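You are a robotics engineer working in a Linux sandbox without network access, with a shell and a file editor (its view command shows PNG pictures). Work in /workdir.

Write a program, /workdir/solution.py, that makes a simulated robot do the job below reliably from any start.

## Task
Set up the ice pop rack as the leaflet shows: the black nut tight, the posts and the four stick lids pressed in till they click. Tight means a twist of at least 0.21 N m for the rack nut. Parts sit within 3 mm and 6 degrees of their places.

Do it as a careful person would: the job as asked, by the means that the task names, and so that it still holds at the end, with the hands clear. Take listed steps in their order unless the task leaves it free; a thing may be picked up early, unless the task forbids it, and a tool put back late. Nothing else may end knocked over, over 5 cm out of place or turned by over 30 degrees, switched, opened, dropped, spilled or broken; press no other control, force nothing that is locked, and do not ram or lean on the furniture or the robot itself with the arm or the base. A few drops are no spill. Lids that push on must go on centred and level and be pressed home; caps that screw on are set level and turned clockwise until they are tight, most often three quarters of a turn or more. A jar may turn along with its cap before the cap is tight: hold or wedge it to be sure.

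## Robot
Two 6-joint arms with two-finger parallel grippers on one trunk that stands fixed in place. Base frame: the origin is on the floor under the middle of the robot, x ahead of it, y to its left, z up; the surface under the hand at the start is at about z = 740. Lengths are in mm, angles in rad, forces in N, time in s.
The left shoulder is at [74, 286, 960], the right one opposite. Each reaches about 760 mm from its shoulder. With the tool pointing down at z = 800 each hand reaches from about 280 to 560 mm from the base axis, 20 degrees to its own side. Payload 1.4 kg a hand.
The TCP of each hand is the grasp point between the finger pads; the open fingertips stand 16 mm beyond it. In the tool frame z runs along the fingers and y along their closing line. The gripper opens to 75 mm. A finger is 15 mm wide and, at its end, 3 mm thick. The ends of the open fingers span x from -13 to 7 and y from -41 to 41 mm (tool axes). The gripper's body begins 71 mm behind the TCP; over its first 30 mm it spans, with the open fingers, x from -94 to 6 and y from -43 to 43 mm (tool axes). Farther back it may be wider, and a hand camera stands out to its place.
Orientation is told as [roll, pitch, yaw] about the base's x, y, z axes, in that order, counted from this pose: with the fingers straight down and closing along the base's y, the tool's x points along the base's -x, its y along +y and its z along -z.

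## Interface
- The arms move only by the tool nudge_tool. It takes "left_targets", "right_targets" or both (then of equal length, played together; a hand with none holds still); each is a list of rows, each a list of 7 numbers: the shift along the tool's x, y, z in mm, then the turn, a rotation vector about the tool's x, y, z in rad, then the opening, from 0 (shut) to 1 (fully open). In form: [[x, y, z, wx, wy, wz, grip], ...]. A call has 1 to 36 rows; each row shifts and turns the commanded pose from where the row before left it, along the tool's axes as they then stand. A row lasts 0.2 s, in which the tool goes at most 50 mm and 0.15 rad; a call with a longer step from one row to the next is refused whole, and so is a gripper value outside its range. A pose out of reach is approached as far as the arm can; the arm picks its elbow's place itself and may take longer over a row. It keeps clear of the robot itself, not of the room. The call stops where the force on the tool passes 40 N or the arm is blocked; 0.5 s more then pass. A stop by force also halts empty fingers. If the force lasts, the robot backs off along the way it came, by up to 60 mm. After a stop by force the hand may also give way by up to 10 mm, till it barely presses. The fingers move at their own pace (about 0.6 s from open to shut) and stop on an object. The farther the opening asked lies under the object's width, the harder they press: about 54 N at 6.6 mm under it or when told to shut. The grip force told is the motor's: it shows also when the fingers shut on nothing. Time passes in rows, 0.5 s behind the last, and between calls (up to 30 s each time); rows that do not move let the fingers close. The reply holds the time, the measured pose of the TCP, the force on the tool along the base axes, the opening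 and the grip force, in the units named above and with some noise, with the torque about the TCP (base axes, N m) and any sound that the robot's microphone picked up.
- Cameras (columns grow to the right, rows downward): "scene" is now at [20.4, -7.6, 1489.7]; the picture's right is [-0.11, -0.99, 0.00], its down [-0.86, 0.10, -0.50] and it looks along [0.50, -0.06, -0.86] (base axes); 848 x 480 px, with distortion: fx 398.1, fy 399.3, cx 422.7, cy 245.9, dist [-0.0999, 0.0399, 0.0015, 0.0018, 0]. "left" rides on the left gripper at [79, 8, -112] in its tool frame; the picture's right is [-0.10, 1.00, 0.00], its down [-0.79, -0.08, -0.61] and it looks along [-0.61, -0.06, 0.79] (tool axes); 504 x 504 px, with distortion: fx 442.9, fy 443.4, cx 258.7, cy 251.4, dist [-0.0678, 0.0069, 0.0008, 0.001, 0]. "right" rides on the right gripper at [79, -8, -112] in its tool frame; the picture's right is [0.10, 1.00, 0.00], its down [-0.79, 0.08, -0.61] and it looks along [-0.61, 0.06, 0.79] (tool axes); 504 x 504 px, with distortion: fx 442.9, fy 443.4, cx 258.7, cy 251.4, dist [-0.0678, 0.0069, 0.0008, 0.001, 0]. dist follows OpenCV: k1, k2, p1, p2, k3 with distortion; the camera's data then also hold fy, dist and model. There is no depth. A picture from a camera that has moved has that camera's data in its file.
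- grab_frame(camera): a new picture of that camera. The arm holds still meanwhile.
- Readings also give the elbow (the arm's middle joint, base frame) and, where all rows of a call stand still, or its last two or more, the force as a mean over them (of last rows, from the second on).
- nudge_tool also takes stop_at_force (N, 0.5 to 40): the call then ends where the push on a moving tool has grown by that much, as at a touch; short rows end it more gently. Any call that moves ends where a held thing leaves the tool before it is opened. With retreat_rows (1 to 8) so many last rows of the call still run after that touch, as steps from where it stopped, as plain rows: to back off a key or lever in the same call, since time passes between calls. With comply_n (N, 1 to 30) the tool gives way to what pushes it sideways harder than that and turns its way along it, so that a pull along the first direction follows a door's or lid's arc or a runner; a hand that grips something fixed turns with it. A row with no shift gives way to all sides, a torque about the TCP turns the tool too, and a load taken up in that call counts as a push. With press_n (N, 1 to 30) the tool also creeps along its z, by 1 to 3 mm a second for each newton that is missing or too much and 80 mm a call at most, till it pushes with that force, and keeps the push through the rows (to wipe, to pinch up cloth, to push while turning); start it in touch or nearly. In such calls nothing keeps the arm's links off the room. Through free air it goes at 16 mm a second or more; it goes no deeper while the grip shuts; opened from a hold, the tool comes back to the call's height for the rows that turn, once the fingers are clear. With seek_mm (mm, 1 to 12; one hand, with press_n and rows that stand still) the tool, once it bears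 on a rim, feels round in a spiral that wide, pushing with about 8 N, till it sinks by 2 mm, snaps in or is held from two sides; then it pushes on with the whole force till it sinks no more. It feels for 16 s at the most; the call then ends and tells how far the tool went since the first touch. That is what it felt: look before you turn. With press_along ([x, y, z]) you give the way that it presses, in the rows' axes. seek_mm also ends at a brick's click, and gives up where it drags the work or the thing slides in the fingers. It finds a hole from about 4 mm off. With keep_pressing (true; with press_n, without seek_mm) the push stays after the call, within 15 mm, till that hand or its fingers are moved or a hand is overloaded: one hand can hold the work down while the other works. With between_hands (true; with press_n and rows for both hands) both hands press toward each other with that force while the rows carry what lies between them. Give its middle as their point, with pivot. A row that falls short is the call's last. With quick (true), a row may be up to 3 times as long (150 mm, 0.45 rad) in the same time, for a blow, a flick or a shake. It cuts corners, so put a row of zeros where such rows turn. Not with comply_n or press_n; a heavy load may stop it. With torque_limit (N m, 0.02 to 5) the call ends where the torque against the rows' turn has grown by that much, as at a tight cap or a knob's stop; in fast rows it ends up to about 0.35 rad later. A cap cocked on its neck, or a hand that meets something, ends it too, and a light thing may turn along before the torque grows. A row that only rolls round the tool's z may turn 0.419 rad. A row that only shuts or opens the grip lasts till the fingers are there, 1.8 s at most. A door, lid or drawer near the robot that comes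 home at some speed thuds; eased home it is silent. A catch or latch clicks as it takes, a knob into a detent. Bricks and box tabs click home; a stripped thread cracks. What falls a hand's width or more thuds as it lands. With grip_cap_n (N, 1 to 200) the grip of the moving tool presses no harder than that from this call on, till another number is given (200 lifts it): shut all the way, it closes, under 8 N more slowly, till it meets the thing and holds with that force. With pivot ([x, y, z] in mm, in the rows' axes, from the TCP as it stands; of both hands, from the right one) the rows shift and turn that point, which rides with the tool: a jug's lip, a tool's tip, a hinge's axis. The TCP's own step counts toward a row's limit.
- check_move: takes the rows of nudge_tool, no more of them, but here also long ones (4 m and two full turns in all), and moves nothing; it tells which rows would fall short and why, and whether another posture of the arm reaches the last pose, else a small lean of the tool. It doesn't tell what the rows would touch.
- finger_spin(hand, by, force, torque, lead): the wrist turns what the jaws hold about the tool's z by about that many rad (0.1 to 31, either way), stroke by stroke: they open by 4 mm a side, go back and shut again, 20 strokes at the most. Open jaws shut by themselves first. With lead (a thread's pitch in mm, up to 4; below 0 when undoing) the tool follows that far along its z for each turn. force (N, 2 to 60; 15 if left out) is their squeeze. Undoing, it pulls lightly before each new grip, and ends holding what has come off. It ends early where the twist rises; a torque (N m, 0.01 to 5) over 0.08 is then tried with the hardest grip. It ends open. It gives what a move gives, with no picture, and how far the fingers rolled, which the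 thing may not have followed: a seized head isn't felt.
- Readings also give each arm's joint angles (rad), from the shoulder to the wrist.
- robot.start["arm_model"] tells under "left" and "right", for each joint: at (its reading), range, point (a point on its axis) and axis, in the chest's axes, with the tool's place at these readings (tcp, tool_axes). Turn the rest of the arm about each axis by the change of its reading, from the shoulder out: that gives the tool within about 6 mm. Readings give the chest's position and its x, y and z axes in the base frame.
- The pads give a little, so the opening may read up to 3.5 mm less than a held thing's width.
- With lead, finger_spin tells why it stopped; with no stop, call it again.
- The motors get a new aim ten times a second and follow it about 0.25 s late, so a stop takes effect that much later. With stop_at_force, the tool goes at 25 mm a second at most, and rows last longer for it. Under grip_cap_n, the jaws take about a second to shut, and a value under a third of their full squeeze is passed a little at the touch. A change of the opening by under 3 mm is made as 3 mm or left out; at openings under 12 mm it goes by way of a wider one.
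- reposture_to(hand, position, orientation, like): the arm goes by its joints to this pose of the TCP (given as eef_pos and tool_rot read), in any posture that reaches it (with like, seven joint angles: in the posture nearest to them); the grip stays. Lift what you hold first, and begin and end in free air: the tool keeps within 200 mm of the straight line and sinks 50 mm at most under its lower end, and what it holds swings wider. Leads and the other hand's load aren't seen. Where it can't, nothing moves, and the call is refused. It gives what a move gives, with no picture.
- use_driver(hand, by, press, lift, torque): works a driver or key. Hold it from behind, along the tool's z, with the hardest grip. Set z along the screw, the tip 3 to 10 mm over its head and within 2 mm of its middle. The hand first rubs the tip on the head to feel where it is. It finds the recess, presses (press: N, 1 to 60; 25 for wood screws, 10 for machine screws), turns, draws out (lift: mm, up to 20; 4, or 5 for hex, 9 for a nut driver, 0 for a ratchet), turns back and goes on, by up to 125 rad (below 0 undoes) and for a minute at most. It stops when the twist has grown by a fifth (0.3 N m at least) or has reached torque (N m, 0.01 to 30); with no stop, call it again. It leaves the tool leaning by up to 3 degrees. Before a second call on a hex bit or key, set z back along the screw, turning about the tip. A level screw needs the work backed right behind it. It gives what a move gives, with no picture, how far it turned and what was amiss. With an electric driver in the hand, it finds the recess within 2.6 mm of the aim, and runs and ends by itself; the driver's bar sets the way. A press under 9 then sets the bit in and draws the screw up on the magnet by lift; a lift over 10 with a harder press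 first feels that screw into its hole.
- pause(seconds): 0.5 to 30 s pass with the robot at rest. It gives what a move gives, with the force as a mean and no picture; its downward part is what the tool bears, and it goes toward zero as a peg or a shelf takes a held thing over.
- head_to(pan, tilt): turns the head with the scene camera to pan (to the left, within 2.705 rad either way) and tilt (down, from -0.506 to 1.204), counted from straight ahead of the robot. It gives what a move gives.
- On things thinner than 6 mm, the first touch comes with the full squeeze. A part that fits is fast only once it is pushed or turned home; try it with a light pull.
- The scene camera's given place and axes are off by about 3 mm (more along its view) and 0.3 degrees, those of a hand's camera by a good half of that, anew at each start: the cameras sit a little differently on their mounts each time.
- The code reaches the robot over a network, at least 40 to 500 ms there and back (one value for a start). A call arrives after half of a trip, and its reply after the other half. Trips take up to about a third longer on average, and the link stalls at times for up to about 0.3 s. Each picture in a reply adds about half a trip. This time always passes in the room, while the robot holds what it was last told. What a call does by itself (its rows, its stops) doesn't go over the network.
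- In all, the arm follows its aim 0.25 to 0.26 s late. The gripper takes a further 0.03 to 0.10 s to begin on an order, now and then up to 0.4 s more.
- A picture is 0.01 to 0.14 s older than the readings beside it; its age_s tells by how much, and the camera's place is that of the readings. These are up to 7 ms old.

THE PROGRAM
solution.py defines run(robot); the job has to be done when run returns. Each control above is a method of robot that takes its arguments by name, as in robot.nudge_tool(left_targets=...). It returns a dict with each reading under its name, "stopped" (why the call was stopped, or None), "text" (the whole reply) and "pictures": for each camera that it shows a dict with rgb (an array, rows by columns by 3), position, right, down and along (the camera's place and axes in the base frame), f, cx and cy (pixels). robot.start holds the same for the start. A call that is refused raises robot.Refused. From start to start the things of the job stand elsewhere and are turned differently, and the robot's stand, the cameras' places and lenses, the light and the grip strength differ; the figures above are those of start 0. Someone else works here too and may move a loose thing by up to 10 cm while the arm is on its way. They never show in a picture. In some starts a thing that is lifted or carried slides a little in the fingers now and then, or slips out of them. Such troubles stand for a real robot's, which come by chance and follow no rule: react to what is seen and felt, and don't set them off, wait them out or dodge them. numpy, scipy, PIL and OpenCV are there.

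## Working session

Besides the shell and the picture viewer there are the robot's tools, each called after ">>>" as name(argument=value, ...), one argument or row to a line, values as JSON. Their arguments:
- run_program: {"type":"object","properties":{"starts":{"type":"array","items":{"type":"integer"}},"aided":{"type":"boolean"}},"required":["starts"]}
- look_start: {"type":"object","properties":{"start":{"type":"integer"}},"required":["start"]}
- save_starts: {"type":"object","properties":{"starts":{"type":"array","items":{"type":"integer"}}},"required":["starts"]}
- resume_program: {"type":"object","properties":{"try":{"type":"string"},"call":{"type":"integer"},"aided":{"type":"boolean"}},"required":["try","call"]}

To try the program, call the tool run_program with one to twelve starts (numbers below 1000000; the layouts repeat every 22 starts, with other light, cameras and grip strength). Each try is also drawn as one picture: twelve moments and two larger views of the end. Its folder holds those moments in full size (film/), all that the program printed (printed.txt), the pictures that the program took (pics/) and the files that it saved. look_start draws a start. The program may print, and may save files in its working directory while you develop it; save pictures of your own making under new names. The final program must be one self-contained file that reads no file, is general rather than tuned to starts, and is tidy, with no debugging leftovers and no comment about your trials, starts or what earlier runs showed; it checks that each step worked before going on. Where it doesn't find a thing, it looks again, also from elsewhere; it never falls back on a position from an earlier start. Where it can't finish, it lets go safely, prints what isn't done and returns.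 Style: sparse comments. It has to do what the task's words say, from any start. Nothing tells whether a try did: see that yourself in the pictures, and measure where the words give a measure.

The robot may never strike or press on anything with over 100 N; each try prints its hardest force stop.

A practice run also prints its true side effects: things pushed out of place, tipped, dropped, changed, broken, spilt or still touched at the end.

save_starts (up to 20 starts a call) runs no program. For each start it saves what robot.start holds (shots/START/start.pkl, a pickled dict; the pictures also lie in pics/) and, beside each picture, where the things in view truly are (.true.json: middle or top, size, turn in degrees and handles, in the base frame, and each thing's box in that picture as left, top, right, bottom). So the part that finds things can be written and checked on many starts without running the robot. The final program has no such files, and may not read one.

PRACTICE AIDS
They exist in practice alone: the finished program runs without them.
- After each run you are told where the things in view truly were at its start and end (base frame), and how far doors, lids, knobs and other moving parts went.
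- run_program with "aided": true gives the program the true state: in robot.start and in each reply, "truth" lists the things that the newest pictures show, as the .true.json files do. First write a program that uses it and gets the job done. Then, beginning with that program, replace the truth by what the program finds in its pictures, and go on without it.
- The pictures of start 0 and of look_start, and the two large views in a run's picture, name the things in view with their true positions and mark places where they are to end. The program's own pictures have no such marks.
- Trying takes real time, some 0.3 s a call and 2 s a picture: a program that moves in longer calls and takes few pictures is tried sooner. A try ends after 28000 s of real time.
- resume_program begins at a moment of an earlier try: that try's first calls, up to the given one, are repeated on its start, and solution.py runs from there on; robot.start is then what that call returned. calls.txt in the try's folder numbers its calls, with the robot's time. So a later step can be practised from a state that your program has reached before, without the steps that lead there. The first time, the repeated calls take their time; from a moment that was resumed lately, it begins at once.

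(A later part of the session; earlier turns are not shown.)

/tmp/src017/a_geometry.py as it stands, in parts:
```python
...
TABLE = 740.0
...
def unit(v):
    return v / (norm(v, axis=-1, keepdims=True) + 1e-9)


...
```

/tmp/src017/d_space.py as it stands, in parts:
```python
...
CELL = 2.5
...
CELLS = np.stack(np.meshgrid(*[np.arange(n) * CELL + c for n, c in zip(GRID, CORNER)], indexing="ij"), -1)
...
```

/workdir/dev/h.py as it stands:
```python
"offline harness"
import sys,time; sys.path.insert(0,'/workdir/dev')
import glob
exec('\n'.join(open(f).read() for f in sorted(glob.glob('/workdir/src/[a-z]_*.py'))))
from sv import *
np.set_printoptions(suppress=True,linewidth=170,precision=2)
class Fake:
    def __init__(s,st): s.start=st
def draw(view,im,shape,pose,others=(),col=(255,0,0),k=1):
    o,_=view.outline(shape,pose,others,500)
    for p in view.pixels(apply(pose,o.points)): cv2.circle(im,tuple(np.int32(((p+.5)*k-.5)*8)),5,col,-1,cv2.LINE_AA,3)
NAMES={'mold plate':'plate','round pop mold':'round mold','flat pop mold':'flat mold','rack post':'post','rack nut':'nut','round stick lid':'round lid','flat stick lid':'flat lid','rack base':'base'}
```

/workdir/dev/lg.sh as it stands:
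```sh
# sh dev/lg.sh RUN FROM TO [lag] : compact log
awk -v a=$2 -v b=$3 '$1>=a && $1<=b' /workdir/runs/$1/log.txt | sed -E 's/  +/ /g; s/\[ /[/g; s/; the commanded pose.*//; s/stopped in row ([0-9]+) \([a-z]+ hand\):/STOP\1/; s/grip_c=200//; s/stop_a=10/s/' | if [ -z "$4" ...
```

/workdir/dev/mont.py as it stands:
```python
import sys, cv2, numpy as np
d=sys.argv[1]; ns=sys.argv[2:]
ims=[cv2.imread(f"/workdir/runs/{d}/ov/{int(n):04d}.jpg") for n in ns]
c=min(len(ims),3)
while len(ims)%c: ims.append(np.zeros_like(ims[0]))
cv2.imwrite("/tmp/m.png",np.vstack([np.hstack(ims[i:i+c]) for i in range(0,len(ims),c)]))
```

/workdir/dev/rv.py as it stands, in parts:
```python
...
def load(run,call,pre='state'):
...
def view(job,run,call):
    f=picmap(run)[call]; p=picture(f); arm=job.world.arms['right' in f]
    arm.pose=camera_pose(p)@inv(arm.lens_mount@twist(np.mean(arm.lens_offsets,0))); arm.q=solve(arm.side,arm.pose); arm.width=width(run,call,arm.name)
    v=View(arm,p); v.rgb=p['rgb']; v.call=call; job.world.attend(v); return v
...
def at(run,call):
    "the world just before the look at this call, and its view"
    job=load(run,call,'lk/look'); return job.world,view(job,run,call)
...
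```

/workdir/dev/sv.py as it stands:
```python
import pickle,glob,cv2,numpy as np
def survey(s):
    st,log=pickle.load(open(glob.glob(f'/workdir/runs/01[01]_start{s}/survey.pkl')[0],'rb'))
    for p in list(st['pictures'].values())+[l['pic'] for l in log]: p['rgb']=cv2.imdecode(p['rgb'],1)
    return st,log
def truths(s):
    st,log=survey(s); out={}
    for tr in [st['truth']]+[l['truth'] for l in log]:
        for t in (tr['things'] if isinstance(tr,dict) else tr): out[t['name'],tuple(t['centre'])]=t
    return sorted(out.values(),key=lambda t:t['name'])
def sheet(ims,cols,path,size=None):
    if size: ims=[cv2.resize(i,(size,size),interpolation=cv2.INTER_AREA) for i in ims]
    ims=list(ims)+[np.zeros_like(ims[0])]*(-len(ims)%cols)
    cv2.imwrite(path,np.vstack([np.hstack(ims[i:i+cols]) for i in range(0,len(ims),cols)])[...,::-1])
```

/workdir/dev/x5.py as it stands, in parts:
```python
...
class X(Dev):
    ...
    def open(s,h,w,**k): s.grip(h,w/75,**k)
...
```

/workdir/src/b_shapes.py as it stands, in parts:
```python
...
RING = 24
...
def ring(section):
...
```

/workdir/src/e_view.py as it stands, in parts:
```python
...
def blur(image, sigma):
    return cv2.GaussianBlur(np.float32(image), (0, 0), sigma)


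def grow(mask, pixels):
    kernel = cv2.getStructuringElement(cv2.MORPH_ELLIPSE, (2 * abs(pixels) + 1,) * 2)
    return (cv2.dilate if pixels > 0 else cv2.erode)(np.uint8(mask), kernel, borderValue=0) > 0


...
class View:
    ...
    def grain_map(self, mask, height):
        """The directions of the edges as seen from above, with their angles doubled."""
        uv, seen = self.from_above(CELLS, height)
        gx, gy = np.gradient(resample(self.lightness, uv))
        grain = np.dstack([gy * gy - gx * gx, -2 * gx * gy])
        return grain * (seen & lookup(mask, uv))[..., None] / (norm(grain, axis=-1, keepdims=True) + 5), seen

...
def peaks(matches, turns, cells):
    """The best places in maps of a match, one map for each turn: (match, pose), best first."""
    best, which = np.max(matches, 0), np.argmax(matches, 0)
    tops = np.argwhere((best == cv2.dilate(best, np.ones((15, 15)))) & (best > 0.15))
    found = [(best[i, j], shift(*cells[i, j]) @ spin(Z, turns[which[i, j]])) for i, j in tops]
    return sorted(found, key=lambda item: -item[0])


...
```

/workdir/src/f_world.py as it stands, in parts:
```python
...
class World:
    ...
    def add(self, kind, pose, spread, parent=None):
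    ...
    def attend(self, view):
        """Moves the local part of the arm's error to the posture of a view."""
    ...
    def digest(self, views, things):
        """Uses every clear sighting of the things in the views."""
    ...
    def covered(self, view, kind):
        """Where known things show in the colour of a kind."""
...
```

```bash
cd /workdir; W=210 sh dev/lg.sh 019_start27 84 112; grep -E "J.lower .* base" runs/019_start27/log.txt | cut -c1-120
```

```text
 84 171.8 - l 4 at [519.2 84.8 816.7] F [-0.9 0.8 3.7] Tz -0.01 w 16.4 held [520.4 86.8 748.4] 
 85 173.3 - l 4 at [518.8 85.3 815.8] F [0.8 -0.9 8.9] Tz 0.01 w 16.4 held [519.8 87.3 747.4] 
 86 174.8 - l 4 at [518. 84.3 813.6] F [-0.7 1.2 13.1] Tz -0.06 w 16.4 held [519. 86.3 745.3] heard: snap 
 87 176.7 - l 6 at [520. 84.8 816. ] F [-1.9 1.5 3.1] Tz -0.05 w 16.4 held [521.5 87.2 747.6] 
 88 177.6 - l 1 at [520.3 85.2 816.9] F [2.6 -1.6 2.1] Tz -0.03 w 16.4 held [521.9 87.5 748.6] 
 89 179.0 - l 1 at [520.9 85.5 815.8] F [0.9 0.6 0.2] Tz -0.01 w 25.4 held [522.6 88. 747.5]  
 90 180.9 - l 6 at [515. 78.1 873.4] F [2.5 -2.4 0.5] Tz 0.00 w 25.4 
 90 180.9 STATE [('post', -142.0)] cpu 36
 90 180.9 J.install plate
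 90 180.9 J.pick plate[676.7 -40.9 756.4] l0 left w23 pitch50 skew0 cost3.5
 91 187.1 - l 26 at [620.8 38.4 803.5] F [-0.3 -0.6 1. ] Tz 0.03 w 74.9 
 92 187.1 look 0.3s plate 0.68 d5.9;
 93 188.8 - l 1 at [623.5 39.3 806.7] F [-2.7 1. -0.4] Tz 0.00 w 37.1  
 94 189.7 - l 1 at [623.1 39.2 803. ] F [0.4 0.2 0.3] Tz 0.00 w 37.1 
 95 191.7 - l 6 at [652.6 38.5 775.9] F [-2.5 0.6 1.1] Tz 0.01 w 37.1 
 96 192.6 - l 1 at [654.2 38.8 777.4] F [2. -1.6 -0.3] Tz 0.00 w 37.1 
 97 194.5 - l 6 at [668.8 39.6 764.4] F [-0.7 -0.2 1.7] Tz -0.01 w 37.1 s 
 98 196.0 - l 1 at [672.3 39.2 767.5] F [1.1 -0.9 1.4] Tz 0.04 w 19.9  
 99 197.8 - l 5 at [666.9 43.5 784.3] F [3.8 -2.2 -2.8] Tz -0.01 w 19.9 held [670.3 -36.3 769.2] 
100 197.8 tracked [0. -0.6 2.9] [0.4 0.5 0.5]
100 197.8 look 1.2s plate 0.78 d2.5;
100 197.8 J.put plate[672.5 -36.1 768.5] l3 left w23 pitch50 skew0 cost3.5
101 201.5 - l 7 at [523.3 29.7 883.3] F [4. -0.6 -2.7] Tz 0.37 w 20.7 held [534.3 -50.7 869.4] 
101 201.5 J.lower left base[521.4 -53.7 828.2] l0
102 201.5 tracked [1.9 -0.1 1.8] [-4.7 10.8 6.4]
102 201.5 look 1.4s plate 0.82 d13.5;
103 204.1 - l 8 at [514.5 27.7 877.6] F [0.4 -1.2 -1.6] Tz -0.02 w 0.0 held [518.4 -51. 849.1] STOP1 the held thing left the tool
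104 205.8 - l 5 at [506.5 25.7 872.1] F [-0.3 0.2 -0.4] Tz 0.05 w 0.0 held [506. -52.7 842.5] 
104 205.8 !! SETBACK the left arm is held back
104 205.8 J.let_go left
104 205.8 W.lose plate[506.6 -53.1 844.9] l15
105 206.7 - l 1 at [506.3 25.4 872.1] F [-0.6 1.2 0.1] Tz -0.01 w 14.0  
105 206.7 J.install plate
105 206.7 J.scan (39, 3) 2
106 211.0 - l 17 at [209.3 496.7 980.5] F [-0.2 0.7 0.2] Tz -0.01 w 74.9 
107 216.1 - r 21 at [476.4 -52. 916.5] F [-1.7 -1.2 -0.4] Tz -0.02 w 74.9 
108 216.1 regained base [-29. 5.6 0. ] was 0.05
108 216.1 regained round lid [21.7 -3.3 -4.9] was 0.07
108 216.1 look 1.1s base 0.62 d30.0; round lid 0.87 d22.6; BAD nut 0.14/0.79
109 219.4 - r 6 at [374.5 -132.3 954.3] F [0.5 1.4 0.9] Tz 0.06 w 74.9 
110 219.4 W.lose nut[678. -142. 755.1] l92
110 219.4 look 0.8s flat lid 0.89 d0.8; round lid 0.87 d3.1; BAD base 0.39/0.81 nut 0.08/1.00
110 219.4 identified plate[529.6 -26.6 750.5] l1 [-1.1 -0.2 100. ]
110 219.4 J.pick plate[529.6 -26.6 750.5] l1 right w23 pitch25 skew0 cost6.5
111 229.9 - r 19 at [508.1 -108.7 821.1] F [-0.1 0.4 -0.6] Tz 0.04 w 74.9 
112 229.9 look 0.3s base 0.58 d2.1; plate 0.85 d1.7;
 37  97.8      J.lower right base[ 519.7 -195.3  752.6] l0
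 54 122.0      J.lower right base[ 519.8 -195.4  752.7] l0
 79 164.5      J.lower left base[521.7  88.7 752.6] l0
101 201.5      J.lower left base[521.4 -53.7 828.2] l0
121 244.2      J.lower right base[491.4 -46.8 828.2] l0
145 282.4      J.lower left base[491.7 -47.  840.3] l0
275 585.0      J.lower left base[500.1 -99.3 765.1] l0
295 617.2      J.lower left base[482.9   7.5 765.2] l0
320 671.4      J.lower right base[ 507.5 -147.3  765.1] l0
339 706.3      J.lower left base[475.1  55.3 765.1] l0
399 819.1      J.lower right base[482.6   6.1 840. ] l0
448 904.2      J.lower left base[ 499.3 -101.4  840. ] l0
472 942.6      J.lower right base[ 499.2 -101.6  840. ] l0
516 1024.3      J.lower right base[475.2  53.9 840. ] l0
580 1147.9      J.lower right base[ 506.  -149.3  840. ] l0
```

```bash
cd /workdir; W=200 sh dev/lg.sh 019_start27 418 432; echo; W=200 sh dev/lg.sh 019_start34 450 464; cat dev/tail.py
```

```text
418 845.7 - r 6 at [463.7 -10.4 923.2] F [-0.2 0.1 -0.8] Tz 0.00 w 22.6 
418 845.7 STATE [('round lid', -54.0)] cpu 91
418 845.7 J.install round lid
418 845.7 J.pick round lid[455.5 -300.4 770.3] l100 right w6 pitch150 skew0 cost13.3
419 851.4 - r 17 at [391.7 -263.7 818.8] F [-0.8 0. 0.7] Tz 0.01 w 74.5 
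420 851.4 look 0.3s lid board 0.80 d1.0; flat lid 0.84 d1.3; round lid 0.87 d0.8;
421 853.3 - r 1 at [391. -264.1 819. ] F [-0.2 0.2 0.2] Tz 0.00 w 20.3  
422 855.2 - r 6 at [418. -279.9 792.4] F [0.2 -0.3 -0.3] Tz -0.01 w 20.3 
423 857.1 - r 6 at [431.2 -285.4 779.1] F [-1.3 0.1 0.6] Tz -0.04 w 20.3 s 
424 858.2 - r 1 at [432. -285.6 779.1] F [-0.9 -1. 1.1] Tz 0.00 w 5.1  
425 859.7 - r 4 at [432.1 -285.4 802.5] F [-0.9 -0.1 -1.4] Tz 0.02 w 5.1 held [456.1 -299. 793.5] 
426 859.7 look 0.4s lid board 0.83 d1.0; flat lid 0.83 d1.2; round lid 0.98 d0.3;
426 859.7 J.put round lid[456.1 -298.6 793. ] l100 right w6 pitch150 skew0 cost13.3
426 859.7 !! SETBACK the right arm finds no free way
427 863.0 - r 8 at [432.4 -284.8 890.1] F [1.8 -0.6 -0.5] Tz -0.05 w 5.1 held [456.4 -298.3 881.5] 
428 863.0 look 0.4s lid board 0.69 d0.8; flat lid 0.82 d0.7; round lid 0.98 d0.0;
428 863.0 J.put round lid[456.9 -298. 881.8] l100 right w6 pitch150 skew0 cost13.3
429 868.6 - r 20 at [391.4 226.7 798.5] F [-0.7 -1.1 -0.3] Tz -0.01 w 5.1 held [403.3 249.5 785.4] 
429 868.6 J.lower right table[405.9 252.1 763.3] l110
430 868.6 look 0.5s mold board 0.77 d2.4; round lid 0.99 d0.1;
431 870.9 - r 4 at [393.7 229.7 783.9] F [-1.8 -1.7 0.2] Tz 0.00 w 5.1 held [405.6 252.7 771. ] 
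432 871.8 - r 1 at [393.2 229.1 783.1] F [0.2 1.3 0.7] Tz -0.03 w 5.1 held [405.2 252. 770.1] 

450 838.9 - r 1 at [420.5 -199. 870. ] F [-1.6 -0.7 14.1] Tz 0.00 w 12.4 held [422.2 -198.9 835.7] 
451 840.1 - r 3 at [420.7 -200. 869.1] F [-2.3 0.7 21.2] Tz -0.02 w 12.4 held [422.4 -200. 834.7] heard: snap 
452 841.4 - r 3 at [421. -200.2 870.8] F [0.4 0.4 6.1] Tz 0.04 w 12.4 held [422.8 -200.1 836.4] 
453 842.3 - r 1 at [421.2 -200.4 871.3] F [1.2 0.3 4.1] Tz 0.00 w 12.4 held [423. -200.3 837. ] 
454 843.3 - r 1 at [420.5 -200.8 870.6] F [1.4 1.2 0.2] Tz 0.00 w 22.3 held [422.3 -200.6 836.2]  
455 845.2 - r 6 at [410.6 -201.7 928.7] F [0.1 0. -0.8] Tz 0.01 w 22.3 
455 845.2 STATE [('round lid', 54.0)] cpu 92
455 845.2 J.install flat lid
455 845.2 J.pick flat lid[477.6 -629.6 759.7] l107 right w10 pitch150 skew0 cost13.7
456 854.7 - r 16 at [428.4 -594.9 818.6] F [-1.2 3.4 4.8] Tz 0.02 w 75.1 
457 854.7 look 0.2s lid board 0.69 d3.7; flat lid 0.89 d4.9;
458 856.5 - r 1 at [422.3 -601.5 816.5] F [-0.2 -0.6 -0.2] Tz -0.01 w 23.8  
459 857.7 - r 3 at [414.7 -600.8 813.4] F [1.6 -1.5 -1.1] Tz 0.00 w 23.8 
460 859.2 - r 4 at [407.4 -608.7 810.3] F [-0.5 0.4 0.4] Tz 0.02 w 23.8 
460 859.2 !! SETBACK the right arm is held back
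460 859.2 J.install flat lid
460 859.2 J.pick flat lid[258. -351.1 760.2] l107 right w10 pitch100 skew0 cost14.2
461 870.2 - r 15 at [270.1 -343.4 831.2] F [1.1 -0.3 -0.8] Tz 0.00 w 74.7 
462 870.2 look 0.2s flat lid 0.81 d0.6;
463 871.9 - r 1 at [269.5 -343.9 831.4] F [-0.2 0.1 -0.8] Tz -0.02 w 23.8  
464 872.8 - r 1 at [267.8 -341.9 834.5] F [-0.8 -0.3 -1.1] Tz 0.01 w 23.8 


# ================= development only =================
import os, pickle, time, traceback
np.set_printoptions(suppress=True, linewidth=200, precision=1)
_S = dict(calls=0, t=0.0, looks=0, depth=0)
_F = open("log.txt", "w", buffering=1)
def L(*a): print("%3d %5.1f" % (_S["calls"], _S["t"]), "  " * _S["depth"], *a, file=_F)
def _name(a):
    if isinstance(a, Thing): return "%s%s l%.0f" % (a.kind, a.middle(), np.degrees(lean(a.place())))
    if isinstance(a, Arm): return a.name
    if isinstance(a, Plan): return "%s %s w%.0f pitch%.0f skew%d cost%.1f" % (_name(a.thing), a.arm.name, a.width, np.degrees(np.arccos(-a.grasp[2, 2])), a.skew, a.cost)
    if isinstance(a, Berth): return "%s%s l%.0f" % (a.host.kind if a.host else "table", a.pose[:3, 3], np.degrees(lean(a.pose)))
    if isinstance(a, np.ndarray): return str(a.shape)
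    return str(a)[:40]
def _wrap(cls, name):
    f = getattr(cls, name)
    def g(self, *a, **k):
        L("%s.%s" % (cls.__name__[0], name), *map(_name, a)); _S["depth"] += 1
        try: return f(self, *a, **k)
        except Setback as e:
            if not hasattr(e, "told"): e.told = 1; L("!! SETBACK", e)
            raise
        finally: _S["depth"] -= 1
    setattr(cls, name, g)
for _n in "survey scan pick put lower press set_down let_go screw tighten install make_room check".split(): _wrap(Job, _n)
_wrap(World, "lose")
class _Robot:
    def __init__(s, r): s.r, s.start, s.Refused = r, r.start, r.Refused
    def __getattr__(s, n):
        def call(**k):
            _S["calls"] += 1; r = getattr(s.r, n)(**k); _S["t"] = r.get("time", _S["t"]); _S["reply"] = r
            if "truth" in r: _S["truth"] = r["truth"]
            return r
        return call
_play = Arm.play
def play(self, poses, **o):
    self.heard, old = "", self.heard; ok = _play(self, poses, **o)
    t = self.tool(); d = untwist(self.command @ inv(self.pose))[3:]
    L("-", self.name[0], len(poses), "at", t[:3, 3], "lag", self.command[:3, 3] - self.pose[:3, 3], np.degrees(d), "F", self.force, "Tz %.2f w %.1f" % (self.torque[2], self.width),
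      *(["held", self.held.place()[:3, 3]] if self.held else []), *(["%s=%s" % (k[:6], v) for k, v in o.items()]), self.heard, self.stopped[:150])
    self.heard = old + self.heard
    return ok
Arm.play = play
_look, _regain = World.look, World.regain
def regain(self, view, thing, old):
    p = thing.middle(); r = _regain(self, view, thing, old)
    if r: L("  regained", thing.kind, thing.middle() - p, "was %.2f" % old.score)
    else: _S["bad"].append("%s %.2f/%.2f" % (thing.kind, old.score, old.share))
    return r
def look(self, arm):
    t0 = time.process_time(); _S["bad"] = []; before = {t: inv(arm.tool()) @ t.place() for t in self.things}
    os.makedirs("lk", exist_ok=True)
    pickle.dump(dict(arms=[{k: getattr(a, k) for k in _ARM + ["grasp", "taken"] if k != "lens"} for a in self.arms], cov=np.float32(self.covariance), seated=self.seated, lost=self.lost,
                     things=[(t.kind, t.pose, t.slot, t.holder and t.holder.name) for t in self.things]), open("lk/look_%04d.pkl" % (_S["calls"] + 1), "wb"))
    v = _look(self, arm); _S["looks"] += 1; im = np.array(_S["reply"]["pictures"][arm.name]["rgb"])[:400].copy()
    for t in self.things:
        if t.holder in (None, arm):
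            o, _ = v.outline(t.shape, t.place(), self.in_front(v, t.shape, t.place(), t), 150)
            for p in v.pixels(apply(t.place(), o.points)): cv2.circle(im, tuple(np.int32(p * 8)), 5, (255, 0, 0) if t in v.used else (0, 0, 255), -1, cv2.LINE_AA, 3)
    os.makedirs("ov", exist_ok=True); cv2.putText(im, str(_S["calls"]), (5, 392), 0, 0.8, (255, 255, 0), 2)
    cv2.imwrite("ov/%04d.jpg" % _S["calls"], im[..., ::-1], [cv2.IMWRITE_JPEG_QUALITY, 88])
    L("look %.1fs" % (time.process_time() - t0), *["%s %.2f d%.1f;" % (t.kind, s, norm(apply(before[t], t.shape.middle) - apply(inv(arm.tool()), t.middle()))) for t, s in v.used.items()], *(["BAD", *_S["bad"]] if _S["bad"] else []))
    return v
World.look, World.regain = look, regain
_track, _identify = World.track, World.identify
def track(self, view, thing):
    old = thing.pose
    try: _track(self, view, thing)
    finally:
        d = untwist(shift(*-PAD) @ thing.pose @ inv(old) @ shift(*PAD))
        if norm(d[:3]) > 2.5 or norm(d[3:]) > 0.05: L("  tracked", d[:3], np.degrees(d[3:]))
def identify(self, kind, *a):
    r = _identify(self, kind, *a)
    if r and self.scenery.min() < 741 and _S["calls"] > 30: L("  identified", _name(self.things[-1]), self.things[-1].pose[:3, 2] * 100)
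    return r
World.track, World.identify = track, identify
_ARM = "error anchor command lead free_lead opening lens lens_mount lens_offsets held_width".split()
def _save(job):
    w = job.world
    pickle.dump(dict(arms=[{k: getattr(a, k) for k in _ARM} for a in w.arms], cov=w.covariance, scenery=np.float16(w.scenery - 740), seated=w.seated, lost=w.lost,
                     things=[(t.kind, t.pose, t.slot) for t in w.things]), open("state_%04d.pkl" % _S["calls"], "wb"))
    L("STATE", [(k, x) for k, x in w.seated][-1:], "cpu %.0f" % time.process_time())
def _load(robot, path):
    st = pickle.load(open(path, "rb")); robot.start = {**robot.start, "pictures": {n: a["lens"] for n, a in zip(("left", "right"), st["arms"])}}
    job = Job(robot); w = job.world
    for a, d in zip(w.arms, st["arms"]): a.__dict__.update(d)
    w.covariance, w.scenery, w.seated, w.lost = st["cov"], np.float32(st["scenery"]) + 740, st["seated"], st["lost"]
    w.things = [Thing(k, p, s) for k, p, s in st["things"]]; w.rack.shape = rack_shape(w.seated)
    return job
_install, _survey = Job.install, Job.survey
def install(self, kind):
    _install(self, kind); _save(self)
def survey(self):
    _survey(self)
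    for t in self.world.things: L("found", _name(t))
    _save(self)
Job.install, Job.survey = install, survey
_run = run
def run(robot):
    robot = _Robot(robot)
    try:
        if RESUME:
            _S["calls"] = int(RESUME[-8:-4]); job = _load(robot, RESUME)
            try: resumed(job)
            except Setback as e: print("Not done", e)
            job.persist(job.park)
        else: _run(robot)
    except Exception:
        L(traceback.format_exc()); print(traceback.format_exc()[-200:])
    L("END cpu %.0f looks %d rss %d" % (time.process_time(), _S["looks"], __import__("resource").getrusage(0).ru_maxrss / 1024))
def resumed(job):
    job.persist(job.make_room) if not job.world.seated else 0
    for kind in SEATS:
        for _ in job.world.open_seats(kind): job.persist(job.install, kind)
RESUME = None
```

```bash
cd /workdir; python dev/mont.py 019_start27 92 100 102 108 110 112 2>&1 | tail -2; grep -E "^ ?(99|101|103|104) " runs/019_start27/log.txt | cut -c1-260; sed -n 101,102p runs/019_start27/calls.txt | cut -c1-1500
```

```text
 99 197.8      - l 5 at [666.9  43.5 784.3] lag [ 6.  -3.   5.2] [-1.1 -1.6  0.3] F [ 3.8 -2.2 -2.8] Tz -0.01 w 19.9 held [670.3 -36.3 769.2]  
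101 201.5      - l 7 at [523.3  29.7 883.3] lag [-8.8 -2.6 -5.2] [ 0.7  2.8 -2.6] F [ 4.  -0.6 -2.7] Tz 0.37 w 20.7 held [534.3 -50.7 869.4]  
101 201.5      J.lower left base[521.4 -53.7 828.2] l0
103 204.1        - l 8 at [514.5  27.7 877.6] lag [0. 0. 0.] [0. 0. 0.] F [ 0.4 -1.2 -1.6] Tz -0.02 w 0.0 held [518.4 -51.  849.1]  stopped in row 1 (left hand): the held thing left the tool; the commanded pose is now the measured one
104 205.8        - l 5 at [506.5  25.7 872.1] lag [-0.9 -0.5  0.3] [ 0.   0.4 -0.2] F [-0.3  0.2 -0.4] Tz 0.05 w 0.0 held [506.  -52.7 842.5]  
104 205.8        !! SETBACK the left arm is held back
104 205.8  J.let_go left
104 205.8    W.lose plate[506.6 -53.1 844.9] l15
101 201.5 s nudge_tool
102 201.7 s grab_frame
```

View /tmp/m.png

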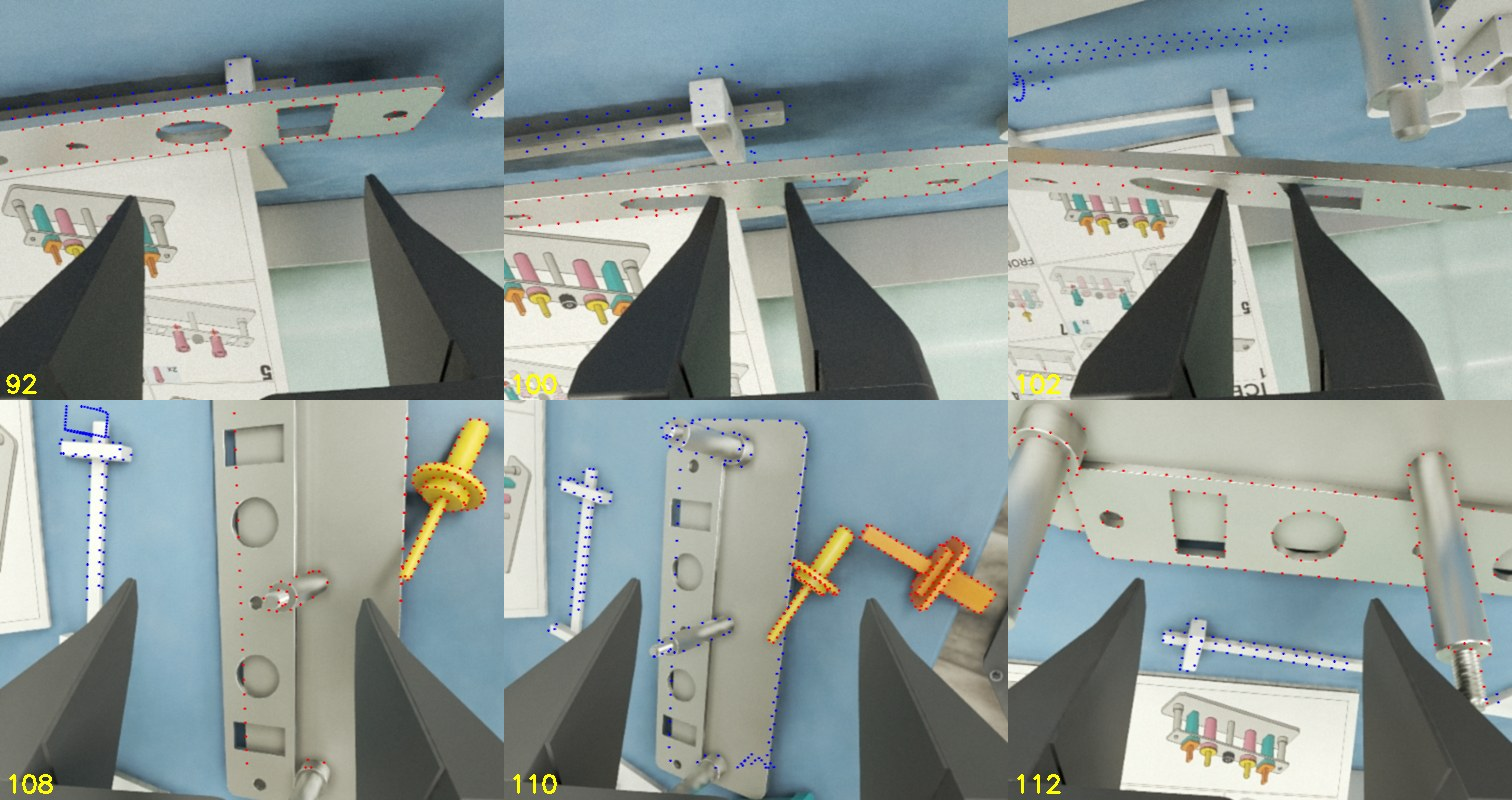

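```bash
cd /workdir/dev; cat m1.py; cat par.sh; cat ed.py; sed -n 150,260p ../src/b_shapes.py
```

```text
# kinematic mock: exercises the job logic without vision
from p1 import *
import types,pickle
class Mock:
    class Refused(Exception): pass
    def __init__(s,st):
        s.start=st; s.r={k:v for k,v in st.items() if k!='pictures'}; s.t=0; s.calls=0; s.turned=0; s.gap=(1e9,); s.press=0; s.carry=[]
        s.pose={n:Arm(s,n).pose for n in('left','right')}
    def nudge_tool(s,left_targets=None,right_targets=None,**k):
        n='left' if left_targets else 'right'; rows=np.array(left_targets or right_targets); a=s.job.world.arms[n=='right']; r=s.r
        assert len(rows)<=36 and norm(rows[:,:3],axis=1).max()<=50 and norm(rows[:,3:6],axis=1).max()<=.15,rows
        for row in rows:
            s.pose[n]=s.pose[n]@twist(row[:6]); q=solve(a.side,s.pose[n])
            if a.held:
                p=apply(a.tool(q)@a.held.pose,a.held.shape.middle); s.carry.append((a.held.kind,*(p-s.job.world.rack.middle())[:2],p[2]-740,norm(row[:3])))
            if slack(q)<-.03: print('LIMIT',n,q,[f.name for f in traceback.extract_stack()[-6:-2]])
        P=s.pose[n]; r[n+'_eef_pos']=P[:3,3]; r[n+'_tool_rot']=Rotation.from_matrix(P[:3,:3]@DOWN[:3,:3]).as_euler('xyz')
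        r[n+'_grip_width']=rows[-1,6]*75 or s.width-1.2; r['stopped']=None; r['text']=''; r[n+'_ft_force']=[0,0,0]
        if 'press' in [f.name for f in traceback.extract_stack()]: r['text']='heard: snap'
        tight='tighten' in [f.name for f in traceback.extract_stack()]
        if 'torque_limit' in k or tight:
            s.turned+=norm(rows[:,3:6],axis=1).sum()
            if s.turned>37.5 and not tight: r['stopped']='torque'
        r[n+'_torque']=[0,0,max(s.turned-37.5,0)*.5*tight]
        if 'screw' in [f.name for f in traceback.extract_stack()] and not rows[-1,6]: r[n+'_grip_width']=28.6
        s.t+=.2*len(rows)+.8; s.calls+=1
        return r
import traceback
def look(self,arm):
    self.robot.t+=.4; self.robot.looks+=1; return types.SimpleNamespace(used={t:.9 for t in self.things})
World.look=look; Arm.wiggle=lambda self: 0
_pick=Job.pick; _put=Job.put; _drive=Job.drive;_rec=Job.install
def pick(self,plan):
    self.world.robot.width=plan.width; OUT.append('%s %s%s%.0f'%(plan.thing.kind.replace('round ','r').replace('flat ','f'),plan.arm.name[0].upper(),'~'*int(plan.skew>0),np.degrees(np.arccos(-plan.grasp[2,2])))); _pick(self,plan)
def install(self,kind):
    try: _rec(self,kind)
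    except Setback as e: OUT.append('!!'+str(e)); raise
Job.pick=pick; Job.install=install
if __name__=='__main__':
  for s in map(int,sys.argv[1:]):
    w=world(s); w.seated=[]; m=Mock(w.robot.start); m.looks=0; job=m.job=Job(m); w.robot=m; job.world=w; OUT=[]; t0=time.time()
    for a in w.arms: a.robot=m
    job.survey=lambda:None
    try: job.work(); job.park()
    except Exception as e: OUT.append('FAIL '+repr(e))
    print(s,'rss',__import__('resource').getrusage(0).ru_maxrss//1024,'cpu %.0f sim %.0f calls %d looks %d'%(time.time()-t0,m.t,m.calls,m.looks),', '.join(OUT),flush=True); pickle.dump(m.carry,open('/tmp/carry%d.pkl'%s,'wb'))
export OMP_NUM_THREADS=1 OPENBLAS_NUM_THREADS=1
python $1 0 1 2 3 4 5 6 7 8 9 > o0.txt 2>&1 & python $1 10 11 12 13 14 15 16 17 18 19 > o1.txt 2>&1; wait; cat o0.txt o1.txt
B, C, D, E, F, G, H = ["/workdir/src/%s.py" % n for n in "b_shapes c_arm d_space e_view f_world g_plan h_job".split()]
A = "/workdir/src/a_geometry.py"
def sub(path, old, new):
    s = open(path).read(); assert s.count(old) == 1, (path, old, s.count(old))
    open(path, "w").write(s.replace(old, new))
def cut(path, start, end, new):
    s = open(path).read(); assert s.count(start) == 1, (start, s.count(start)); a = s.index(start); b = s.index(end, a) if end else len(s)
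    open(path, "w").write(s[:a] + new + s[b:])
    "flat lid": [Block(-49.6, 1.2, (1.5, 5, 0.6)), Block(1.2, 7.1, (7.7, 16.9, 0.6)),
                 Block(7.1, 11, (15.9, 24.8, 6.9)), Block(11, 49.8, (3.9, 8.9, 2.5))],
}.items()}
SHAPES["nut"].roughness = 0.6  # its lobes are left out

TINTS = {"nut": "black", "round mold": "pink", "flat mold": "teal", "round lid": "yellow", "flat lid": "orange",
         "post": "grey"}

# Places on the base, in the leaflet's order: x and z when seated, how far above that the part is let go, the
# heights above that at which it has to find an opening, and the height under which it counts as in.
Seat = namedtuple("Seat", "xs z drop gates stall")
SEATS = {
    "post": Seat((-POST_X, POST_X), 10, 2.5, (8.5,), 4),
    "plate": Seat((0.0,), 88, 0, (18, 9.5), 3.5),
    "nut": Seat((0.0,), 93, 7, (6,), 4.5),
    "round mold": Seat((-ROUND_X, ROUND_X), 17, 8, (68,), 20),
    "flat mold": Seat((-FLAT_X, FLAT_X), 17, 8, (68,), 20),
    "round lid": Seat((-ROUND_X, ROUND_X), 97.9, 2, (55, 4), 1.5),
    "flat lid": Seat((-FLAT_X, FLAT_X), 97.9, 2, (55, 4), 1.5),
}
CLICKING = ("post", "round lid", "flat lid")


def rack_shape(seated):
    return Shape(SHAPES["base"].blocks + [b for kind, x in seated for b in moved(SHAPES[kind].blocks, x, SEATS[kind].z)])


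@cache
def held_shape(kind, width):
    """A flat lid gives while it is held by the edges of its handle."""
    if kind == "flat lid" and 12 < width < 17:
        return Shape(SHAPES[kind].blocks, np.diag([1, width / 17, 1]))
    return SHAPES[kind]


def is_round(kind):
    return np.isscalar(SHAPES[kind].blocks[0].section)


def on_plane(kind, pose):
    return shift(z=-apply(pose, SHAPES[kind].corners)[:, Z].min()) @ pose


@cache
def rests(kind):
    """The poses in which a part can rest on the plane z = 0."""
    poses = []
    for face in spin(Z, np.array([0.0] if is_round(kind) else [0, np.pi / 2])):
        corners = apply(face, SHAPES[kind].corners)
        profile = cv2.convexHull(np.float32(corners[:, [X, Z]]))[:, 0]
        for a, b in zip(profile, np.roll(profile, -1, 0)):
            if norm(b - a) > 15 and a[0] + b[0] > -0.1:
                poses.append(on_plane(kind, spin(Y, np.arctan2(*(b - a)[::-1])) @ face))
    return poses


def headings(kind, rest, count):
    """The turns about the vertical that make a resting part look different."""
    turns = np.arange(count) * 2 * np.pi / count
    return turns if abs(rest[Z, Z]) < 0.99 else turns[:1 if is_round(kind) else count // 2]


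@cache
def attitudes(kind, tumbled):
    """Poses of a part on the plane z = 0 in all headings: at rest, or also tumbled against something."""
    poses = list(rests(kind))
    if tumbled:
        leans, rolls = lattice(rad(np.arange(20, 170, 20)), np.arange(1 if is_round(kind) else 4) * np.pi / 4)
        poses += [on_plane(kind, pose) for pose in spin(Y, leans) @ spin(Z, rolls)]
    return np.array([spin(Z, turn) @ pose for pose in poses for turn in headings(kind, pose, 24)])


# A finger from its tip back: z, x of its back edge, thickness. Its front edge is at x = 8.
FINGER = np.array([(16, -7, 3), (10, -13, 4.5), (0, -22, 7), (-20, -40, 12.5), (-38, -65, 18), (-50, -100, 22),
                   (-62, -100, 26)], float)
PAD, CAMERA = np.array([0.0, 0.0, 10.0]), np.array([79.0, 0.0, -112.0])


def finger_balls():
    balls = []
    for z in (14.5, 10, 4, -3, -12, -23, -36, -51):
        back, thickness = (np.interp(-z, -FINGER[:, 0], FINGER[:, k]) for k in (1, 2))
        r = thickness / 2
        count = int((8 - back) / max(7, 2 * r)) + 2
        balls += [(x, r, z, r) for x in np.linspace(back + r, 8 - r, count)]
    return np.array(balls)


FINGER_BALLS = finger_balls()
HAND_BALLS = np.array(
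    [(x, y, -74, 12) for x in (-84, -63, -42, -21, -1) for y in (-35, -12, 12, 35)]
    + [(-44, 0, z, 31) for z in (-112, -140, -170)] + [(-80, y, -98, 15) for y in (-18, 18)]
    + [(x, 0, -122, 9) for x in (0, 20, 40, 60)] + [(88, 0, -122, 9)], float)
ARM_BALLS = ((2, (150, 0, 55), 34), (2, (200, 0, 60), 34), (3, (0, 0, 0), 42), (3, (66, 0, -WRIST_DROP), 36))


def hand_balls(width):
    finger = FINGER_BALLS + [0, width / 2, 0, 0]
    return np.vstack([finger, finger * [1, -1, 1, 1], HAND_BALLS])


def carry(pose, balls):
    points = apply(pose, balls[:, :3])
    return np.concatenate([points, np.broadcast_to(balls[:, 3:], points.shape[:-1] + (1,))], -1)
```

```bash
cd /workdir/dev; cat > c1.py <<'E'
import pickle,numpy as np
allr=[]
for s in range(20):
    c=pickle.load(open('/tmp/carry%d.pkl'%s,'rb')); a=np.array([r[1:] for r in c]); k=np.array([r[0] for r in c])
    f=a[:,3]>8; e=a[f,0]+200; allr.append(a[f])
    print(s,'rows',f.sum(),'edge<0 %.0f%% <50 %.0f%% <100 %.0f%% <150 %.0f%%'%tuple(100*(e<v).mean() for v in(0,50,100,150)),'min %.0f'%e.min(),k[f][e.argmin()],'h50/90/max',np.percentile(a[f,2],[50,90,100]).round(), '|y|max %.0f'%np.abs(a[f,1]).max())
a=np.vstack(allr); e=a[:,0]+200; print('ALL',len(a),[round(100*(e<v).mean(),1) for v in(0,50,100,150)],np.percentile(a[:,2],[50,90,100]).round())
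E
python c1.py; ls -la /tmp/carry0.pkl
```

```text
0 rows 288 edge<0 0% <50 2% <100 5% <150 12% min 47 flat lid h50/90/max [121. 173. 228.] |y|max 510
1 rows 323 edge<0 0% <50 0% <100 4% <150 9% min 40 round lid h50/90/max [116. 167. 197.] |y|max 518
2 rows 263 edge<0 0% <50 0% <100 4% <150 13% min 72 round mold h50/90/max [120. 177. 211.] |y|max 545
3 rows 315 edge<0 0% <50 0% <100 3% <150 9% min 59 nut h50/90/max [120. 181. 251.] |y|max 508
4 rows 299 edge<0 0% <50 2% <100 6% <150 18% min 45 round lid h50/90/max [123. 192. 311.] |y|max 542
5 rows 357 edge<0 0% <50 1% <100 10% <150 25% min 26 flat lid h50/90/max [125. 189. 246.] |y|max 509
6 rows 293 edge<0 0% <50 0% <100 4% <150 10% min 56 round mold h50/90/max [119. 182. 251.] |y|max 510
7 rows 303 edge<0 0% <50 1% <100 5% <150 10% min 22 round lid h50/90/max [134. 182. 234.] |y|max 590
8 rows 314 edge<0 0% <50 0% <100 10% <150 18% min 48 round mold h50/90/max [132. 181. 310.] |y|max 570
9 rows 312 edge<0 0% <50 0% <100 5% <150 14% min 84 flat lid h50/90/max [113. 169. 207.] |y|max 600
10 rows 267 edge<0 0% <50 1% <100 4% <150 9% min 33 round lid h50/90/max [141. 188. 310.] |y|max 556
11 rows 284 edge<0 0% <50 0% <100 3% <150 10% min 41 round mold h50/90/max [124. 179. 333.] |y|max 564
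12 rows 347 edge<0 0% <50 4% <100 13% <150 22% min 22 flat lid h50/90/max [119. 171. 197.] |y|max 557
13 rows 355 edge<0 0% <50 1% <100 10% <150 15% min 23 flat mold h50/90/max [125. 180. 246.] |y|max 510
14 rows 287 edge<0 0% <50 0% <100 8% <150 14% min 50 flat mold h50/90/max [125. 170. 251.] |y|max 476
15 rows 313 edge<0 0% <50 5% <100 9% <150 21% min 9 round lid h50/90/max [140. 184. 272.] |y|max 557
16 rows 336 edge<0 0% <50 2% <100 7% <150 11% min 30 flat mold h50/90/max [132. 189. 250.] |y|max 507
17 rows 328 edge<0 0% <50 2% <100 5% <150 10% min 26 flat lid h50/90/max [127. 174. 216.] |y|max 511
18 rows 308 edge<0 0% <50 2% <100 9% <150 17% min 30 round lid h50/90/max [110. 173. 234.] |y|max 480
19 rows 337 edge<0 0% <50 0% <100 2% <150 9% min 36 round mold h50/90/max [110. 177. 234.] |y|max 611
ALL 6229 [np.float64(0.0), np.float64(1.3), np.float64(6.4), np.float64(14.0)] [123. 179. 333.]
-rw-r--r-- 1 agent agent 67582 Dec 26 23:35 /tmp/carry0.pkl
```

```bash
cd /workdir/dev; cat rv.py; cat s2.py; cat s5.py
```

```text
"rebuild views of a run: job = load(run, state); v = view(job, run, call)"
from h import *
import json, re, os, pickle
def picmap(run):
    calls=[int(l.split()[0]) for l in open(f'/workdir/runs/{run}/calls.txt') if 'grab_frame' in l]
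    files=sorted(f for f in glob.glob(f'/workdir/runs/{run}/pics/*.png') if '/000_' not in f)
    assert len(calls)==len(files),(len(calls),len(files))
    return dict(zip(calls,files))
def picture(f):
    p=json.load(open(f[:-3]+'json')); p['rgb']=cv2.imread(f)[...,::-1].copy(); return p
def width(run,call,name):
    w=75.
    for l in open(f'/workdir/runs/{run}/log.txt'):
        m=re.match(r'\s*(\d+) +\S+ +- (.) .* w ([\d.]+)',l)
        if m and int(m[1])<call and m[2]==name[0]: w=float(m[3])
    return w
def load(run,call,pre='state'):
    st=pickle.load(open(f'/workdir/runs/{run}/{pre}_{call:04d}.pkl','rb'))
    start={'pictures':{n:picture(f'/workdir/runs/{run}/pics/000_{n}.png') for n in ('left','right')}}
    for n in ('left','right'): start.update({n+'_eef_pos':[300,0,950],n+'_tool_rot':[0,0,0],n+'_ft_force':[0,0,0],n+'_torque':[0,0,0],n+'_grip_width':75})
    job=Job(Fake(start)); w=job.world
    for a,d in zip(w.arms,st['arms']): a.__dict__.update(d)
    w.covariance,w.seated,w.lost=np.float64(st['cov']),st['seated'],st['lost']
    if 'scenery' in st: w.scenery=np.float32(st['scenery'])+740
    w.things=[Thing(*t[:3]) for t in st['things']]
    for t,rec in zip(w.things,st['things']):
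        if len(rec)>3 and rec[3]: t.holder=w.arms[rec[3]=='right']; t.holder.held=t
    if w.things: w.rack.shape=rack_shape(w.seated)
    return job
def view(job,run,call):
    f=picmap(run)[call]; p=picture(f); arm=job.world.arms['right' in f]
    arm.pose=camera_pose(p)@inv(arm.lens_mount@twist(np.mean(arm.lens_offsets,0))); arm.q=solve(arm.side,arm.pose); arm.width=width(run,call,arm.name)
    v=View(arm,p); v.rgb=p['rgb']; v.call=call; job.world.attend(v); return v
def show(items,path='/tmp/m.png',cols=3):
    ims=[]
    for v,poses in items:
        im=v.rgb[:400].copy()
        for k,(shape,pose) in enumerate(poses): draw(v,im,shape,pose,col=[(255,0,0),(0,0,255),(0,200,0),(255,255,0)][k%4])
        cv2.putText(im,str(v.call),(5,392),0,.8,(255,255,0),2); ims.append(im)
    sheet(ims,min(cols,len(ims)),path)
def at(run,call):
    "the world just before the look at this call, and its view"
    job=load(run,call,'lk/look'); return job.world,view(job,run,call)
def crop(v,poses,box,k=3):
    x0,y0,x1,y1=box; im=cv2.resize(v.rgb,None,fx=k,fy=k,interpolation=cv2.INTER_CUBIC)
    for n,(shape,pose) in enumerate(poses): draw(v,im,shape,pose,col=[(255,0,0),(0,0,255),(255,255,0)][n%3],k=k)
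    return im[y0*k:y1*k,x0*k:x1*k]
from rv import *
items=[]
for run,calls in (('016_start4',(77,80)),('016_start4',(83,85,88,90)),('016_start4',(103,105)),('016_start4',(107,109,111,114)),('016_start6',(45,48)),('016_start6',(50,52,55,57)),('016_start6',(60,62,64,66,68,70,72,75,77,79))):
    job=load(run,26); w=job.world
    w.things=[t for t in w.things if t.kind!='post']; w.lost['post']=0
    vs=[view(job,run,c) for c in calls]; w.digest(vs,w.things)
    t0=time.time(); w.find('post',vs)
    print(run,calls,'%.1fs'%(time.time()-t0))
    for t in w.all('post'):
        print('   ',t.middle(),t.pose[:3,Z],[round(v.used.get(t,0),2) for v in vs],end=' flipped ')
        fl=about(t.middle(),spin(Z,np.pi))@t.pose
        for v in vs:
            w.attend(v); a,b=w.fit(v,t),w.fit(v,t,SHIFTED,fl)
            if a.share>.4 and lean(t.pose)>1: print('[%.2f %.2f|%.2f %.2f]'%(a.score,b.score,a.rank,b.rank),end='')
        print()
    w.attend(vs[0]); items.append((vs[0],[(t.shape,t.pose) for t in w.all('post')]))
show(items,cols=4); im=cv2.imread('/tmp/m.png'); cv2.imwrite('/tmp/m.png',cv2.resize(im,None,fx=.8,fy=.8,interpolation=cv2.INTER_AREA))
from rv import *
items=[]
_t=traces
def traces(*a):
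    r=_t(*a); print('      ',[(round(float(m),2),*p[:2,3].round(),round(np.degrees(heading(p)))) for m,p in r[:3]]); return r
import h; h.traces=traces if len(sys.argv)>1 else _t
for run,st,calls in (('016_start5',143,(293,295)),('016_start5',143,(298,300,302,305)),('016_start5',143,(311,313)),('016_start4',26,(103,105)),('016_start6',26,(50,52,55,57))):
    job=load(run,st); w=job.world
    w.things=[t for t in w.things if t.kind!='plate']
    vs=[view(job,run,c) for c in calls]; w.digest(vs,w.things)
    t0=time.time(); w.find('plate',vs)
    print(run,calls,'%.1fs'%(time.time()-t0))
    for t in w.all('plate'): print('   ',t.middle(),t.pose[:3,Z],[round(v.used.get(t,0),2) for v in vs])
    for v in vs[:2]: w.attend(v); items.append((v,[(t.shape,t.pose) for t in w.all('plate')]))
show(items[:6],cols=3)
```

```bash
cd /workdir/dev; cat h.py | head -30; cat > s6.py <<'E'
from rv import *
def ring_leads(w,views,H=(82,)):
    circle=np.c_[np.vstack([ring(8.8)]),np.zeros(RING)]; tang=np.cross(unit(circle),[0,0,1])
    total,count=0,0
    for v in views:
        w.attend(v)
        g,seen=v.grain_map(grow(v.tints['grey'],2)&~w.covered(v,'post')&v.clear,TABLE+82)
        g=blur(g,.5); half=5
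        T=np.zeros((2,11,11)); ang=2*np.arctan2(tang[:,1],tang[:,0]); i,j=np.int32(circle[:,:2].T/CELL+half+.5)
        np.add.at(T,(slice(None),i,j),np.array([np.cos(ang),np.sin(ang)])/len(circle))
        m=sum(cv2.filter2D(g[...,k],-1,T[k]) for k in (0,1))
        v.top=peaks([m],[0],CELLS)[:5]
        print('    view',v.call,[(round(float(a),2),*map(int,p[:2,3])) for a,p in v.top])
        total=total+cv2.dilate(m,np.ones((3,3))); count=count+grow(seen,-3)
    print('   all',[(round(float(a),2),*map(int,p[:2,3])) for a,p in peaks([np.float32(total/(count+1))],[0],CELLS)[:6]])
if __name__=='__main__':
  for run,st,calls in (('019_start39',52,(64,66)),('019_start39',52,(68,70,73,75)),('019_start39',52,(78,80,82,84,86,88,91,93,95,97)),('019_start39',52,(100,102,104,106,108,111)),('019_start26',109,(123,125))):
    job=load(run,st); w=job.world
    w.things=[t for t in w.things if t.kind!='post']; w.lost['post']=0
    vs=[view(job,run,c) for c in calls]; w.digest(vs,w.things)
    t0=time.time(); print(run,calls); ring_leads(w,vs); print(time.time()-t0)
E
python s6.py
```

```text
"offline harness"
import sys,time; sys.path.insert(0,'/workdir/dev')
import glob
exec('\n'.join(open(f).read() for f in sorted(glob.glob('/workdir/src/[a-z]_*.py'))))
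from sv import *
np.set_printoptions(suppress=True,linewidth=170,precision=2)
class Fake:
    def __init__(s,st): s.start=st
def draw(view,im,shape,pose,others=(),col=(255,0,0),k=1):
    o,_=view.outline(shape,pose,others,500)
    for p in view.pixels(apply(pose,o.points)): cv2.circle(im,tuple(np.int32(((p+.5)*k-.5)*8)),5,col,-1,cv2.LINE_AA,3)
NAMES={'mold plate':'plate','round pop mold':'round mold','flat pop mold':'flat mold','rack post':'post','rack nut':'nut','round stick lid':'round lid','flat stick lid':'flat lid','rack base':'base'}
019_start39 (64, 66)
    view 64 [(0.74, 395, 350), (0.68, 397, 412), (0.53, 417, 175), (0.48, 270, 427), (0.47, 412, 217)]
    view 66 [(0.52, 307, 400), (0.39, 255, 397), (0.39, 252, 352), (0.37, 322, 205), (0.34, 227, 405)]
   all [(0.49, 305, 397), (0.49, 305, 400), (0.49, 305, 402), (0.49, 307, 397), (0.49, 307, 400), (0.49, 307, 402)]
0.2041783332824707
019_start39 (68, 70, 73, 75)
    view 68 [(0.7, 382, 400), (0.61, 307, 400), (0.43, 247, 412), (0.42, 247, 372), (0.4, 380, 337)]
    view 70 [(0.77, 422, 330), (0.73, 425, 395), (0.43, 365, 395), (0.42, 367, 330), (0.35, 447, 302)]
    view 73 [(0.58, 417, 302), (0.57, 347, 177), (0.52, 420, 370), (0.51, 170, 90), (0.44, 357, 370)]
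    view 75 [(0.62, 365, 172), (0.59, 430, 295), (0.4, 450, 145), (0.4, 452, 12), (0.4, 472, 142)]
   all [(0.43, 305, 402), (0.37, 167, 160), (0.3, 420, 327), (0.29, 422, 397), (0.29, 135, 485), (0.29, 135, 487)]
0.32955479621887207
019_start39 (78, 80, 82, 84, 86, 88, 91, 93, 95, 97)
    view 78 [(0.68, 315, -297), (0.61, 405, -272), (0.58, 625, -120), (0.52, 312, -242), (0.52, 367, -277)]
    view 80 [(0.79, 305, 400), (0.71, 422, 340), (0.68, 425, 407), (0.6, 465, 190), (0.58, 355, 215)]
    view 82 [(0.48, 280, 462), (0.32, 175, 507), (0.3, 280, 425), (0.29, 140, 457), (0.28, 252, 475)]
    view 84 [(0.37, 372, 455), (0.29, 377, 387), (0.24, 375, 410), (0.19, 422, 490), (0.19, 367, 490)]
    view 86 [(0.67, 307, -300), (0.57, 395, -275), (0.57, 290, -232), (0.46, 375, -210), (0.39, 405, -62)]
    view 88 [(0.53, 360, 215), (0.53, 390, -195), (0.53, 450, 190), (0.52, 465, 12), (0.49, 470, 187)]
    view 91 [(0.46, 757, -497), (0.35, 585, -255), (0.33, 417, -327), (0.32, 882, -605), (0.32, 762, -550)]
    view 93 [(0.37, 167, -430), (0.32, 42, -605), (0.31, 102, -660), (0.31, 45, -637), (0.28, 12, -642)]
    view 95 [(0.58, 317, -315), (0.56, 405, -292), (0.55, 300, -250), (0.34, 385, -355), (0.25, 670, -435)]
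    view 97 [(0.69, 397, 367), (0.55, 420, 7), (0.54, 422, 100), (0.5, 327, 172), (0.5, 415, 147)]
   all [(0.47, 337, 367), (0.41, 465, 187), (0.4, 442, 187), (0.4, 302, 397), (0.4, 302, 400), (0.4, 302, 402)]
0.7532610893249512
019_start39 (100, 102, 104, 106, 108, 111)
    view 100 [(0.68, 310, -307), (0.68, 400, -285), (0.6, 932, -275), (0.56, 380, -215), (0.52, 290, -237)]
    view 102 [(0.55, 432, 395), (0.44, 477, 170), (0.41, 885, 732), (0.39, 482, 210), (0.38, 457, 127)]
    view 104 [(0.76, 395, 397), (0.74, 392, 335), (0.57, 307, 400), (0.42, 337, 335), (0.42, 257, 407)]
    view 106 [(0.81, 305, 400), (0.77, 407, 415), (0.41, 270, 427), (0.39, 352, 417), (0.39, 412, 702)]
    view 108 [(0.51, 472, -5), (0.47, 792, 95), (0.47, 452, -5), (0.45, 632, -112), (0.44, 370, 197)]
    view 111 [(0.63, 410, 302), (0.58, 410, 370), (0.55, 340, 172), (0.49, 652, 55), (0.48, 447, 145)]
   all [(0.47, 795, 95), (0.47, 795, 97), (0.46, 305, 397), (0.46, 305, 400), (0.46, 305, 402), (0.46, 307, 397)]
0.4175682067871094
019_start26 (123, 125)
    view 123 [(0.47, 317, 330), (0.4, 317, 367), (0.39, 375, 355), (0.35, 257, 440), (0.34, 377, 302)]
    view 125 [(0.69, 450, 412), (0.65, 452, 350), (0.5, 540, 245), (0.45, 397, 345), (0.39, 522, 275)]
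   all [(0.5, 257, 502), (0.5, 260, 502), (0.45, 395, 347), (0.4, 452, 345), (0.4, 455, 345), (0.4, 457, 345)]
0.18915152549743652
```

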